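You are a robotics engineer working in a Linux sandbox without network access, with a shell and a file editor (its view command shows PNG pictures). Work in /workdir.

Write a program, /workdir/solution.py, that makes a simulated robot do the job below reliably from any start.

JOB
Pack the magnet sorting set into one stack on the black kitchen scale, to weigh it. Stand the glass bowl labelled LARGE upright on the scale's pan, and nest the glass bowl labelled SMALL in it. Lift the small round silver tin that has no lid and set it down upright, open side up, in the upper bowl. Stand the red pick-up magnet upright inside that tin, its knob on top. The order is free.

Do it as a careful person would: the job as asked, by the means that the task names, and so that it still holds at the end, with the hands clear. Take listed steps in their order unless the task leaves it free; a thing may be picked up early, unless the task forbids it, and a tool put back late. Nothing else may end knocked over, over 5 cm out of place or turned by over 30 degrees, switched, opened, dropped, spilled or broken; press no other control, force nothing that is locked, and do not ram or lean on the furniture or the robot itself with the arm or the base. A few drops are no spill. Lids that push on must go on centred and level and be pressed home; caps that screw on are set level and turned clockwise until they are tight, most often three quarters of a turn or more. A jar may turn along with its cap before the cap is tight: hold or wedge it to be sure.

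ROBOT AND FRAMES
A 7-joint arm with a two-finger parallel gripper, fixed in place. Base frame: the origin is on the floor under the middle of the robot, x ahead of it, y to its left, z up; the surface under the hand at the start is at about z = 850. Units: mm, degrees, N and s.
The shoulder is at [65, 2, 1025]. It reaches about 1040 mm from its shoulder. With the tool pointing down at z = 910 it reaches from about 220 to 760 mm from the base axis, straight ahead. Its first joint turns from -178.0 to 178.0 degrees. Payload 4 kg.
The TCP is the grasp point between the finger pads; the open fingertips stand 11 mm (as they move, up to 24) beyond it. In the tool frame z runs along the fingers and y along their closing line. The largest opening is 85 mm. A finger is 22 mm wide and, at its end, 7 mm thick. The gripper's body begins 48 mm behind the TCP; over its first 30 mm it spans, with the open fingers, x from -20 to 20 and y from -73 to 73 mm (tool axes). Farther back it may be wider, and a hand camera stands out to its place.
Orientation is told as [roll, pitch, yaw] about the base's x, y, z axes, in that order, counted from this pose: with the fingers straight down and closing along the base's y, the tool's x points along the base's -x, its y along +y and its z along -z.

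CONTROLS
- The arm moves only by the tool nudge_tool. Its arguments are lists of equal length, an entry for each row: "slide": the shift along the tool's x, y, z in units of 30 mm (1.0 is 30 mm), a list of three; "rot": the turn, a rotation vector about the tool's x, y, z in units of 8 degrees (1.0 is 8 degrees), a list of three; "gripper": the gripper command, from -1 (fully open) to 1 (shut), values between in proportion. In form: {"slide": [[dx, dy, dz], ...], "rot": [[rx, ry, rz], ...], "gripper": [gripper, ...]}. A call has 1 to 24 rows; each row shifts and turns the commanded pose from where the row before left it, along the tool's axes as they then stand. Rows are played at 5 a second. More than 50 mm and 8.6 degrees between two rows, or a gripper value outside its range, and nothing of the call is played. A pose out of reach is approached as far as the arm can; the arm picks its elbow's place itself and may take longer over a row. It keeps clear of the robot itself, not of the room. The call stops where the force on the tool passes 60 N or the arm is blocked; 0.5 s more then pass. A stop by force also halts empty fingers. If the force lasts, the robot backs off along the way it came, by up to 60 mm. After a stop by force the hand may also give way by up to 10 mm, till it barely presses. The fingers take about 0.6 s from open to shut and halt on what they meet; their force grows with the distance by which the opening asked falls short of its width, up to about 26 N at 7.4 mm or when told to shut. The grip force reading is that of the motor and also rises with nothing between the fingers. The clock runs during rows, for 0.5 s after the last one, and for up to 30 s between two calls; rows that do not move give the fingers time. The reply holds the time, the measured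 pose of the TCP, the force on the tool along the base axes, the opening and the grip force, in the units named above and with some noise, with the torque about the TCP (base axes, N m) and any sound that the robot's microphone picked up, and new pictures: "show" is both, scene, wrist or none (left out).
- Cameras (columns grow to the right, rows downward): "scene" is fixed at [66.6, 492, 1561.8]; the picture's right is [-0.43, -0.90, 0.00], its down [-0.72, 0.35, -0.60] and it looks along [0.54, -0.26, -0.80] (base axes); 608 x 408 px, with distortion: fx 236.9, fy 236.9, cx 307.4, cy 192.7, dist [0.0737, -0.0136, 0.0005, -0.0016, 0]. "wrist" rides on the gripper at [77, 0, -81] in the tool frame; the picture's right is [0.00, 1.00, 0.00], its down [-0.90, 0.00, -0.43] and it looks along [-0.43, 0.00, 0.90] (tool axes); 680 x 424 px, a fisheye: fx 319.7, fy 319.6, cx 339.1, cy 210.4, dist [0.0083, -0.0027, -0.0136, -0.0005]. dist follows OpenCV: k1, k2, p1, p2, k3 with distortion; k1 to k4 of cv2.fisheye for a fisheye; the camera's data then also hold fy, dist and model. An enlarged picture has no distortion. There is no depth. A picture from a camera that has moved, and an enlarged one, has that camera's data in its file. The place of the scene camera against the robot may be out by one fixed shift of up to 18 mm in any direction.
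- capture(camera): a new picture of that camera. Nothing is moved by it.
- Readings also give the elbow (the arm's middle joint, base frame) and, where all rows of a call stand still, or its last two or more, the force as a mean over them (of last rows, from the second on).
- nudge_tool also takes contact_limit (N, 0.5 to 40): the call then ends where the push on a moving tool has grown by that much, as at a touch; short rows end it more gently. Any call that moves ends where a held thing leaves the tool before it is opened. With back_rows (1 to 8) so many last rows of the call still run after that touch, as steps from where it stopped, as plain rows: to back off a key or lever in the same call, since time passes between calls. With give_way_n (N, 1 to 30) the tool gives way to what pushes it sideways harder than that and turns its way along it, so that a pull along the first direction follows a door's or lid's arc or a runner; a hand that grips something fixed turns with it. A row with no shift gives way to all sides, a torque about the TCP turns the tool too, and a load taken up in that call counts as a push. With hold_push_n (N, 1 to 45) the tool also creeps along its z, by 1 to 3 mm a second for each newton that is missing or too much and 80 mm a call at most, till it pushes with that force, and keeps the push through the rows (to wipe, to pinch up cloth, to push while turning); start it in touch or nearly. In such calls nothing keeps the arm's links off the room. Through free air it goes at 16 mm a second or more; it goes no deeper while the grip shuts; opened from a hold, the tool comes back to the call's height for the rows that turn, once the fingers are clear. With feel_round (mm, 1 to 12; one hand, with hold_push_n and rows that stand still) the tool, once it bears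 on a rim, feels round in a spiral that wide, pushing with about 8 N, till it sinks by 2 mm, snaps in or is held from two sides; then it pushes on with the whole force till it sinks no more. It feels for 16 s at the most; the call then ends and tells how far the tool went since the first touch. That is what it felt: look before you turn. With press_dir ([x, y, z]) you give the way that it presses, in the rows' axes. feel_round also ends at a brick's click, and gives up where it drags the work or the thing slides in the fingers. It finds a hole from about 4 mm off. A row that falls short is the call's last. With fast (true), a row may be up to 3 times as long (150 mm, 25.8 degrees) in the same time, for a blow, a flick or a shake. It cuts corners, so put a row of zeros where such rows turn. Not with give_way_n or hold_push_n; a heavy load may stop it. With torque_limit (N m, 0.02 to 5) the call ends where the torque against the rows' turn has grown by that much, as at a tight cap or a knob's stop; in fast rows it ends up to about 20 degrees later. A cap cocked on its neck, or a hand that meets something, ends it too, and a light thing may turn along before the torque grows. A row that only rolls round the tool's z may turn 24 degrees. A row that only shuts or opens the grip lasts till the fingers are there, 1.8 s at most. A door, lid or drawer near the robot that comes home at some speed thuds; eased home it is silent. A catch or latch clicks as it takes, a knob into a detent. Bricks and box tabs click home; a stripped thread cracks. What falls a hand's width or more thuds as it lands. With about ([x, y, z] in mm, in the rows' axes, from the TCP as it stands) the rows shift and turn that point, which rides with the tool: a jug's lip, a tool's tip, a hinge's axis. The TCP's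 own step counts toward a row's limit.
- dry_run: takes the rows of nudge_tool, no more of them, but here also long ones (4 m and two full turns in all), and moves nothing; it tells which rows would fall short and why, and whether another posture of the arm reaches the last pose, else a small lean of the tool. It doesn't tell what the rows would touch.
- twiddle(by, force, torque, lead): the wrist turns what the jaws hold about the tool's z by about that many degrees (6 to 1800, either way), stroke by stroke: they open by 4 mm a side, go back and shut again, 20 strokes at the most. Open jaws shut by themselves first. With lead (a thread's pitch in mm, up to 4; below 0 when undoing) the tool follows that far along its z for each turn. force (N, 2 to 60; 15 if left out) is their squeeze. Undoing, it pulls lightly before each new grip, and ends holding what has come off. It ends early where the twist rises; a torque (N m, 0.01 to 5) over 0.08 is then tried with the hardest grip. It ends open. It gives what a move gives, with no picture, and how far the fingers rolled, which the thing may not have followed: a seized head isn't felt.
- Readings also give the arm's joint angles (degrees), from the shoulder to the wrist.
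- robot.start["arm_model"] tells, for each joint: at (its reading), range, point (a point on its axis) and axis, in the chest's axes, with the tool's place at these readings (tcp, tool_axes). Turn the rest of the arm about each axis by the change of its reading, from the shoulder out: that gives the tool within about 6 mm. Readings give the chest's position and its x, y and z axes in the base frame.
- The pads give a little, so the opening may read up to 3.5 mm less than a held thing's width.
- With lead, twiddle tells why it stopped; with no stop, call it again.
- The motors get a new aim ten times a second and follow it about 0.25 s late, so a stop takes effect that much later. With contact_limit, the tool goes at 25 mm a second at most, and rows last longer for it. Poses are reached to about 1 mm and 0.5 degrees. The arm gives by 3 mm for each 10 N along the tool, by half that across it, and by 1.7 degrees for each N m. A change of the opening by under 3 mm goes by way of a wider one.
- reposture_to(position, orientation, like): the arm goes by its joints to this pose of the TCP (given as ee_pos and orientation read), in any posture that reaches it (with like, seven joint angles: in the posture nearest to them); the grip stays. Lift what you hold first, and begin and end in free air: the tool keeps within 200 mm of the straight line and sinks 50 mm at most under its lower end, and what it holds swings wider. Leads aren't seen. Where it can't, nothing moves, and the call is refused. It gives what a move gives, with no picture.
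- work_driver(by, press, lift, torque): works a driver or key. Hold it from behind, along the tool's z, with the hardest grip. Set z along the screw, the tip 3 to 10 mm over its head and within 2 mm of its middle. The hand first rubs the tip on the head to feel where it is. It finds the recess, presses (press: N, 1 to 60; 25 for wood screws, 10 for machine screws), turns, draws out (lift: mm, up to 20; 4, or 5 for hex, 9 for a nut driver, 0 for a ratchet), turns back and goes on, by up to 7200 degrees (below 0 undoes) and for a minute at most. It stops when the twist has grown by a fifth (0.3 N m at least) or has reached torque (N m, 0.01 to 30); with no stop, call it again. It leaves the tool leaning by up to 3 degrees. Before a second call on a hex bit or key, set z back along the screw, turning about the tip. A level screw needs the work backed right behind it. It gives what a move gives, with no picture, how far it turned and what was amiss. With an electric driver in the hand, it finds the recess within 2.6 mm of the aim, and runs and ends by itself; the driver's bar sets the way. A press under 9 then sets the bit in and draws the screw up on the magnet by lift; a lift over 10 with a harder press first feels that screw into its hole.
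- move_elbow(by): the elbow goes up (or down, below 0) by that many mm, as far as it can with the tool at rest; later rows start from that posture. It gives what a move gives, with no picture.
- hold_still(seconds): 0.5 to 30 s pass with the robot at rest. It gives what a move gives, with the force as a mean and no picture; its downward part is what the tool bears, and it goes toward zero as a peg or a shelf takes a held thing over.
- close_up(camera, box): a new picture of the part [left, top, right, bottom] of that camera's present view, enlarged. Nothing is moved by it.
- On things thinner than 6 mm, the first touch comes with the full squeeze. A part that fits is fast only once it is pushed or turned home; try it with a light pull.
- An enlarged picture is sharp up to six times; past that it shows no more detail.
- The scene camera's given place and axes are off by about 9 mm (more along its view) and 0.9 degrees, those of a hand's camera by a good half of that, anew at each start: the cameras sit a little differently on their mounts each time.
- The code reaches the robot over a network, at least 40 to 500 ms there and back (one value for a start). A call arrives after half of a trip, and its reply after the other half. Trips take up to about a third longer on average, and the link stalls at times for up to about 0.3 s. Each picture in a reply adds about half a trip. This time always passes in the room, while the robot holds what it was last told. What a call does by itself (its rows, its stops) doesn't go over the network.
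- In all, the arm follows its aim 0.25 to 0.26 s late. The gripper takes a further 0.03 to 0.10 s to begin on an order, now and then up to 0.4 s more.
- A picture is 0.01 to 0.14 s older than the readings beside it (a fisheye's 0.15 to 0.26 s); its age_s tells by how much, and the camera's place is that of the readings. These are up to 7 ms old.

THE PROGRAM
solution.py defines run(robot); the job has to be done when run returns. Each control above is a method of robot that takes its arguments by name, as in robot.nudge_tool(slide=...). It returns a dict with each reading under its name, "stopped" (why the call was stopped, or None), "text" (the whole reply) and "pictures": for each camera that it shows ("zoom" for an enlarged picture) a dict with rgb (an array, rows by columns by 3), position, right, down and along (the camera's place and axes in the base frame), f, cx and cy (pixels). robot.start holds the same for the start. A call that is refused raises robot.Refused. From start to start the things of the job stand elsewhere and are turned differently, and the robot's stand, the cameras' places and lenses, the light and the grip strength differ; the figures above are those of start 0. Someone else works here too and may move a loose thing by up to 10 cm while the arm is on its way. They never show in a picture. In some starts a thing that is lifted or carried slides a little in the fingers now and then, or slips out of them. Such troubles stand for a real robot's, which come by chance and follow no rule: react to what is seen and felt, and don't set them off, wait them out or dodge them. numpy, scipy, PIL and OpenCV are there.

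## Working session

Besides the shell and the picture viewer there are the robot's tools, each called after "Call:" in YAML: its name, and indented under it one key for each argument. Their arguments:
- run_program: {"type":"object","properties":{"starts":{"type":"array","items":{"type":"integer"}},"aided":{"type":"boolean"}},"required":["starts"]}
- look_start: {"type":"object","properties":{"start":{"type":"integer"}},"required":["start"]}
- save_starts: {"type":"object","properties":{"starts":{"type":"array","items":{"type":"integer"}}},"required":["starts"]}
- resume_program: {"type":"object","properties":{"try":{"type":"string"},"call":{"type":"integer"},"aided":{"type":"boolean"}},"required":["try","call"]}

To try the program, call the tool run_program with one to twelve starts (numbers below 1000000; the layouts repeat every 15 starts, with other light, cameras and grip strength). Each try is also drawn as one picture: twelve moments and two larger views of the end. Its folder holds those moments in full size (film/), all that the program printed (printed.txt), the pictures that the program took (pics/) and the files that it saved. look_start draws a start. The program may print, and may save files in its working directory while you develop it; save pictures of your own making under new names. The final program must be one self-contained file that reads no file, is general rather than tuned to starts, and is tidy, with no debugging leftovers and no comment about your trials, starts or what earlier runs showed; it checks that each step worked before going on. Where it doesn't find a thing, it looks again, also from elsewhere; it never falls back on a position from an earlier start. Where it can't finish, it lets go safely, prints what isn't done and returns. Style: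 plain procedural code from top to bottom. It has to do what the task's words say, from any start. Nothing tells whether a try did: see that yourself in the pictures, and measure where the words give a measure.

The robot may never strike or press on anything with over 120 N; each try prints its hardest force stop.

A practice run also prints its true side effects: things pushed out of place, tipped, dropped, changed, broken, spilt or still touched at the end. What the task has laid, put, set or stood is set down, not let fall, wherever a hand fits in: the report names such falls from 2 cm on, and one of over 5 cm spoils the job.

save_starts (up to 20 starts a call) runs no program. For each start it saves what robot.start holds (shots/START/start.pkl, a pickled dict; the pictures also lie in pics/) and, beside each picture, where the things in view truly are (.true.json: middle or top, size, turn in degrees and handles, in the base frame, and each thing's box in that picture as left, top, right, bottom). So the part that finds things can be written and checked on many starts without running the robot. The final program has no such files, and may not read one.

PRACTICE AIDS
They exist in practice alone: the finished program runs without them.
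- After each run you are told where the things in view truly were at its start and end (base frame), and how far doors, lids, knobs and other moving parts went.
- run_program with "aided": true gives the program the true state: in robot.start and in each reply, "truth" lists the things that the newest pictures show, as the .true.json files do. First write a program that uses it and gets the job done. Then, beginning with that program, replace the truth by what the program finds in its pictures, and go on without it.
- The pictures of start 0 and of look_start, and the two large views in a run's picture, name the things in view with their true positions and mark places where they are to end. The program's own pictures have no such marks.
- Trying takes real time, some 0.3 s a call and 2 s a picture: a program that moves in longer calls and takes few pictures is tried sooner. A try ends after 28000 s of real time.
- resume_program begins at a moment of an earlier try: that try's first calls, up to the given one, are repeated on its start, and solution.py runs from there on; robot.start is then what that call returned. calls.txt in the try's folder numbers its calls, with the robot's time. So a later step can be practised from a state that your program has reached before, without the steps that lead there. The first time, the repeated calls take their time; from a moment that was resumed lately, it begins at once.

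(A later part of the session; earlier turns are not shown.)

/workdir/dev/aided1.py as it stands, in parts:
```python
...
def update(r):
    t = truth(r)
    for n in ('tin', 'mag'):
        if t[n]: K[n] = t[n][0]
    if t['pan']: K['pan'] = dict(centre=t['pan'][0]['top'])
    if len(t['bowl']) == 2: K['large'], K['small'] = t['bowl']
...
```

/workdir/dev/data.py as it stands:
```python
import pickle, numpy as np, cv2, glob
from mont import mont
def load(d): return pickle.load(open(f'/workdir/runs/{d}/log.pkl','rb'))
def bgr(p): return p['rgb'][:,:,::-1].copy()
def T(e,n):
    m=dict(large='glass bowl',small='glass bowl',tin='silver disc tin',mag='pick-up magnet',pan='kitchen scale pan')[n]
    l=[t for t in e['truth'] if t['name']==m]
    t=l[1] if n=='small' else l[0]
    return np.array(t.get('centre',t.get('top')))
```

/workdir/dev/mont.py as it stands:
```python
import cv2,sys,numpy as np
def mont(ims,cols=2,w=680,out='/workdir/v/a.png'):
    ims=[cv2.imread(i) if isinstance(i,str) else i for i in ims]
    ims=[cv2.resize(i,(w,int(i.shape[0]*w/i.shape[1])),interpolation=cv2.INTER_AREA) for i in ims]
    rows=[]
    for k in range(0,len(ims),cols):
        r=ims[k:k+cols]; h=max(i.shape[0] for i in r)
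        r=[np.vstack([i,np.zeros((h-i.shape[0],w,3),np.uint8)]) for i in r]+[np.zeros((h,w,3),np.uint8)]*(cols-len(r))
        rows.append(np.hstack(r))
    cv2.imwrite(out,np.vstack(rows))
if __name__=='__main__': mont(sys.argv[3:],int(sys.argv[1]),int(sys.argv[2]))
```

View /workdir/v/a.png

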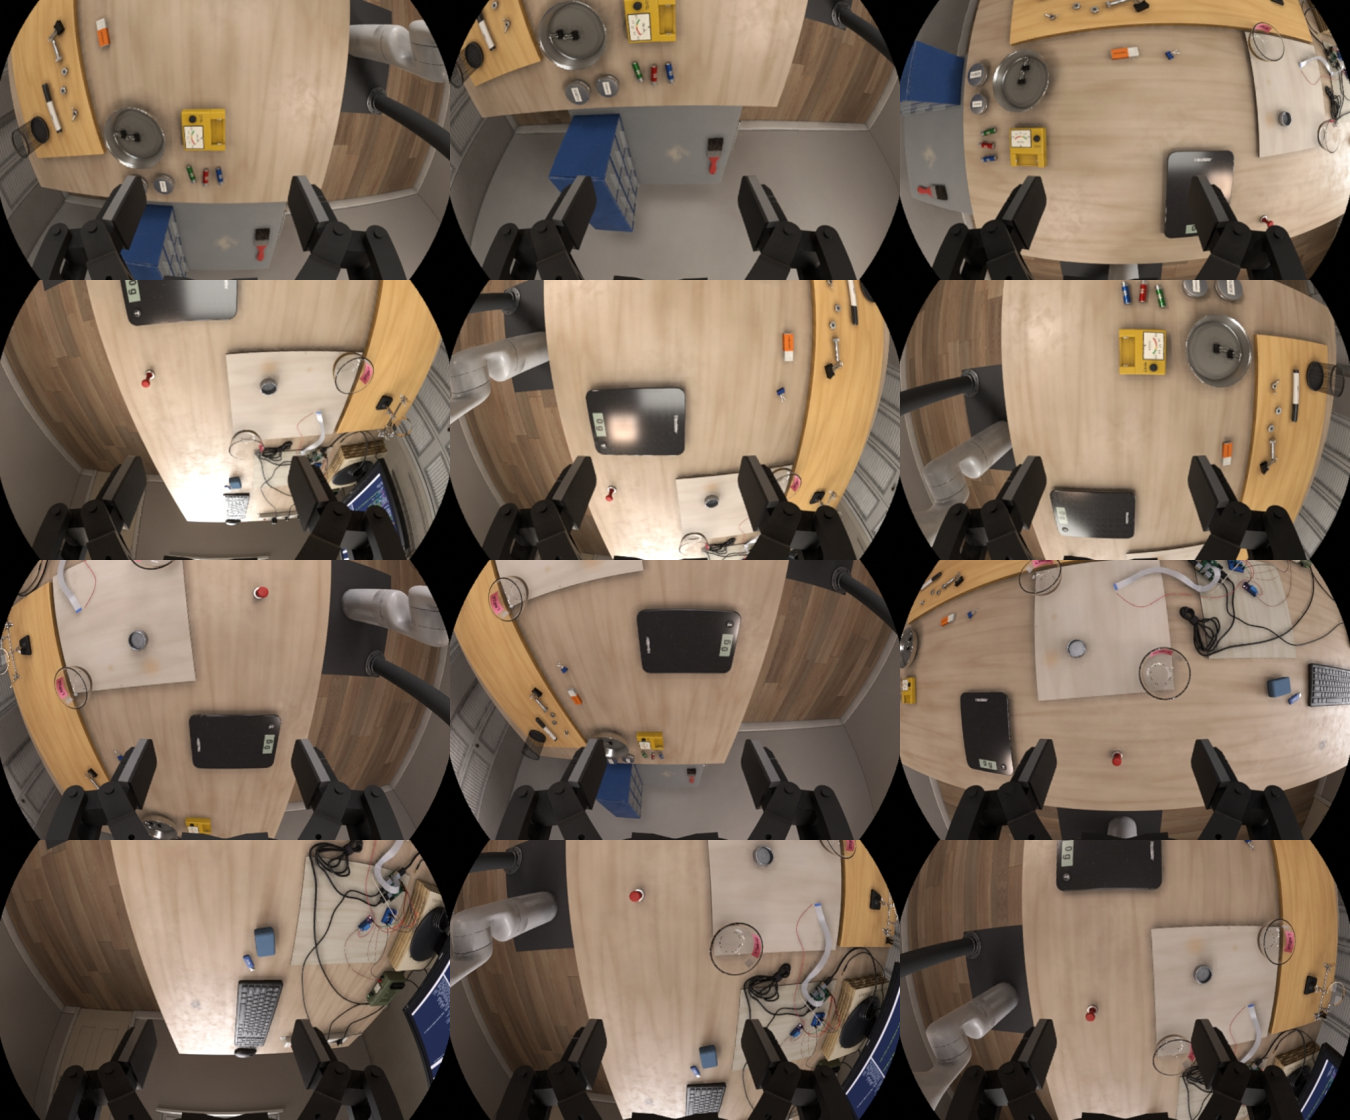

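```bash
cd /workdir/dev; cat > cam.py <<'EOF'
import cv2
import numpy as np
from scipy import ndimage
from scipy.optimize import least_squares, minimize
from scipy.spatial.transform import Rotation

DESK = 850.0
UP = np.array([0.0, 0.0, 1.0])
state = {"mount": np.zeros(6)}


# ---------------------------------------------------------------- cameras

def turn(vector):
    """Rotation matrix of a rotation vector in degrees."""
    return Rotation.from_rotvec(vector, degrees=True).as_matrix()


def unit(v):
    return v / np.linalg.norm(v, axis=-1, keepdims=True)


def camera_pose(pic, mount=None):
    """Place and axes (columns) of the hand camera, corrected for how it sits on its mount."""
    mount = state["mount"] if mount is None else mount
    axes = np.column_stack([pic["right"], pic["down"], pic["along"]])
    return np.asarray(pic["position"]) + axes @ mount[:3], axes @ turn(mount[3:])


def fisheye_angle(angle, k):
    s = angle * angle
    return angle * (1 + s * (k[0] + s * (k[1] + s * (k[2] + s * k[3]))))


def project(pic, points):
    """Pixels of base-frame points; those that the lens can't see land far outside."""
    origin, axes = camera_pose(pic)
    x, y, z = np.moveaxis((np.asarray(points, float) - origin) @ axes, -1, 0)
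    side = np.hypot(x, y) + 1e-9
    angle = np.arctan2(side, z)
    if pic.get("model") == "fisheye":
        gain = fisheye_angle(angle, pic["dist"]) / side
    else:
        gain = 1 / np.maximum(z, 1e-3)
    pixels = np.stack([pic["cx"] + pic["f"] * x * gain, pic["cy"] + pic.get("fy", pic["f"]) * y * gain], -1)
    return np.where((angle < 1.2)[..., None], pixels, -1e4)


def lens_rays(pic, pixels):
    """Unit rays through pixels, in the camera's own axes."""
    pixels = np.asarray(pixels, float)
    a = (pixels[..., 0] - pic["cx"]) / pic["f"]
    b = (pixels[..., 1] - pic["cy"]) / pic.get("fy", pic["f"])
    if pic.get("model") != "fisheye":
        return unit(np.stack([a, b, np.ones_like(a)], -1))
    bent = np.hypot(a, b) + 1e-9
    angle = bent.copy()
    for _ in range(8):
        angle = angle + bent - fisheye_angle(angle, pic["dist"])
    return np.stack([a / bent * np.sin(angle), b / bent * np.sin(angle), np.cos(angle)], -1)


def on_level(pic, pixels, z):
    """Where the rays through pixels meet the level z."""
    origin, axes = camera_pose(pic)
    rays = lens_rays(pic, pixels) @ axes.T
    return origin + rays * ((z - origin[2]) / np.minimum(rays[..., 2:], -1e-3))


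def sample(image, pixels):
    pixels = pixels.astype(np.float32)
    return cv2.remap(image, pixels[..., 0], pixels[..., 1], cv2.INTER_LINEAR)


def free_view(pic):
    """Mask of a plain hand picture: true where neither the gripper nor the lens's edge is."""
    if "free" not in pic:
        rows, cols = pic["rgb"].shape[:2]
        v, u = np.mgrid[:rows, :cols]
        inside = np.hypot(u - pic["cx"], v - pic["cy"]) < 1.03 * pic["f"]
        inside &= (u > 2) & (u < cols - 3) & (v > 2) & (v < rows - 3)
        half = pic["opening"] / 2
        tip = tip_length(pic["opening"]) + 6
        hand = np.zeros((rows, cols), np.uint8)
        for s in (-1, 1):
            for span in (((half - 4, half + 16, tip), (half - 4, half + 24, -20)),
                         ((half - 4, half + 34, -18), (0, 78, -52))):
                corners = [(x, s * y, z) for *ys, z in span for y in ys for x in (-20, 20)]
                pixels = project(pic, pic["tcp"] + np.array(corners) @ pic["tool"].T)
                cv2.fillConvexPoly(hand, cv2.convexHull(pixels[pixels[:, 0] > -1e3].astype(np.int32)), 1)
        pic["free"] = inside & (hand == 0)
    return pic["free"]


def tip_length(opening):
    """How far the fingertips stand beyond the TCP."""
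    return float(np.interp(opening, [0, 21, 40, 60, 85], [24, 24, 22.4, 18.8, 11]))


def top_view(pic, z, xs, ys):
    """The picture as seen from straight above on the level z (rows along x), and where that is valid."""
    x, y = np.meshgrid(xs, ys, indexing="ij")
    pixels = project(pic, np.stack([x, y, np.full_like(x, z)], -1))
    valid = sample(free_view(pic).astype(np.float32), pixels) > 0.99
    return sample(pic["rgb"], pixels), valid


def calibrate(pics):
    """Find how the hand camera sits on its mount, from marks on the desk seen in several pictures."""
    step, half, reach = 1.5, 11, 14
    xs, ys = np.arange(100, 950, step), np.arange(-800, 800, step)
    level = DESK + 8
    tops = []
    for pic in pics:
        rgb, valid = top_view(pic, level, xs, ys)
        grey = np.log(rgb.astype(np.float32).mean(2) + 20)
        origin = camera_pose(pic)[0]
        valid &= np.hypot(xs[:, None] - origin[0], ys[None] - origin[1]) < 1.3 * (origin[2] - level)
        valid = ndimage.minimum_filter(valid, 2 * half + 5, mode="constant")
        valid[:half + reach] = valid[-half - reach:] = valid[:, :half + reach] = valid[:, -half - reach:] = False
        tops.append((cv2.GaussianBlur(grey, (0, 0), 1.0) - cv2.GaussianBlur(grey, (0, 0), 6.0), valid))
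    tracks = []
    for i, (image, valid) in enumerate(tops):
        corners = cv2.goodFeaturesToTrack(image, 120, 0.002, 12, mask=valid.astype(np.uint8), blockSize=9)
        for c, r in ([] if corners is None else corners[:, 0].astype(int)):
            patch = image[r - half:r + half + 1, c - half:c + half + 1]
            seen = {i: (r, c)}
            for j, (other, other_valid) in enumerate(tops):
                if j == i or not other_valid[r, c]:
                    continue
                n = half + reach
                match = cv2.matchTemplate(other[r - n:r + n + 1, c - n:c + n + 1], patch, cv2.TM_CCOEFF_NORMED)
                a, b = np.unravel_index(match.argmax(), match.shape)
                if match[a, b] > 0.85 and 0 < a < 2 * reach and 0 < b < 2 * reach:
                    seen[j] = (r - reach + a + peak_offset(match[a - 1:a + 2, b]),
                               c - reach + b + peak_offset(match[a, b - 1:b + 2]))
            if len(seen) > 1:
                tracks.append(seen)
    rays = np.zeros((len(tracks), len(pics), 3))
    for t, seen in enumerate(tracks):
        for j, (r, c) in seen.items():
            rays[t, j] = lens_rays(pics[j], project(pics[j], [xs[0] + r * step, ys[0] + c * step, level]))
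    used = np.abs(rays).sum(2) > 0

    def misses(mount):
        origins, axes = map(np.array, zip(*[camera_pose(pic, mount) for pic in pics]))
        d = np.einsum("jab,tjb->tja", axes, rays)
        across = (np.eye(3) - d[..., :, None] * d[..., None, :]) * used[..., None, None]
        marks = np.linalg.solve(across.sum(1) + 1e-9 * np.eye(3), np.einsum("tjab,jb->ta", across, origins)[..., None])
        return np.einsum("tjab,tjb->tja", across, marks[:, None, :, 0] - origins)[used].ravel()

    fit = least_squares(lambda m: np.r_[misses(m), m / [20, 20, 20, 2, 2, 2]], state["mount"], loss="soft_l1", f_scale=0.5)
    fit = least_squares(lambda m: np.r_[misses(m), m / [20, 20, 20, 2, 2, 2]], fit.x, loss="cauchy", f_scale=0.3)
    state["mount"] = fit.x
    return len(tracks), float(np.median(np.abs(misses(fit.x))))


def peak_offset(three):
    curve = three[0] - 2 * three[1] + three[2]
    return float(0.5 * (three[0] - three[2]) / curve) if curve < 0 else 0.0
EOF
cat >> data.py <<'EOF'
def load(d):
    L=pickle.load(open(f'/workdir/runs/{d}/log.pkl','rb'))
    for e in L:
        for k in ('pic','zoom'):
            if k in e: e[k].update(tcp=e['p'],tool=e['R'],opening=e['w'])
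    return L
np.set_printoptions(precision=2,suppress=True,linewidth=160)
EOF
python3 -c "
from data import *
from cam import *
import time
ims=[]
for d in ['008_start1','008_start2','008_start8']:
    L=load(d); state['mount']=np.zeros(6)
    P=[e['pic'] for e in L if e['tag'] in('survey','start')]
    t=time.time(); print(calibrate(P), state['mount'], time.time()-t)
    print(calibrate(P), state['mount'])
    print(calibrate([e['pic'] for e in L if e['tag'] in('survey','start','scale') or e['tag'].startswith('look')]), state['mount'])
    for e in [L[1],L[8],L[12]]:
        i=bgr(e['pic']); i[~free_view(e['pic']),2]+=60; ims.append(i)
mont(ims,3,400)
"
```

```text
(518, 0.29747363637393676) [ 2.44  0.29 13.9  -0.05  0.01 -0.08] 2.7704405784606934
(509, 0.3103456626503558) [ 2.3   0.52 13.48 -0.04  0.03 -0.1 ]
(649, 0.37270645567867433) [ 2.1   0.   13.73 -0.07  0.05 -0.09]
(546, 0.41777377765875556) [  0.65  -2.51 -10.5   -0.4    0.29  -0.02] 1.103011131286621
(567, 0.4154877090390485) [  0.66  -2.52 -10.39  -0.4    0.3   -0.03]
(710, 0.5143356897571678) [  0.82  -2.42 -10.27  -0.37   0.29  -0.03]
(516, 0.30914625657354655) [ 6.01  1.84 -1.33 -0.29 -0.07  0.32] 0.8590760231018066
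(515, 0.2877073094337472) [ 6.07  1.88 -1.49 -0.29 -0.07  0.31]
(652, 0.35171047604978867) [ 6.08  1.67 -1.04 -0.29 -0.08  0.31]
```

View /workdir/v/a.png

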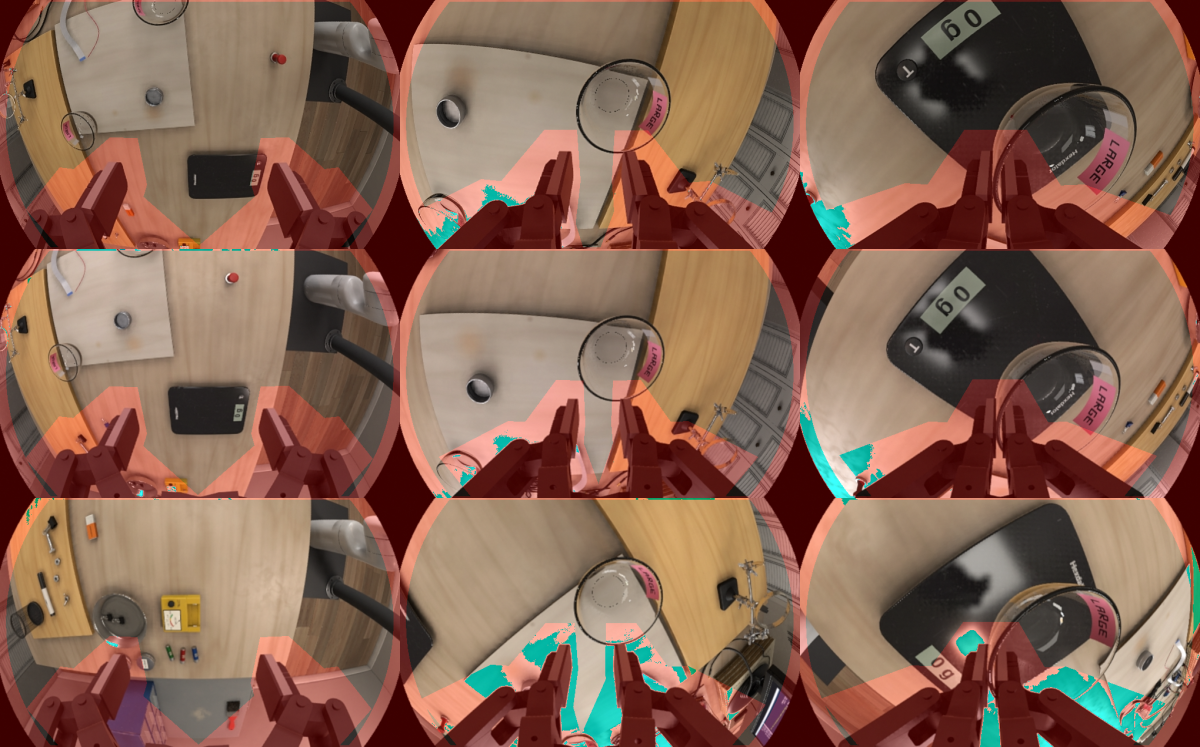

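```bash
cd /workdir/dev; python3 -c "
from data import *
ims=[]
for d in ['008_start1','008_start2','008_start8']:
    L=load(d)
    for t in ['after_large','after_small','look_tin','after_tin','low_mag']:
        ims.append(bgr([e for e in L if e['tag']==t][0]['zoom']))
mont(ims,5,290)
"
```

```text
(no output)
```

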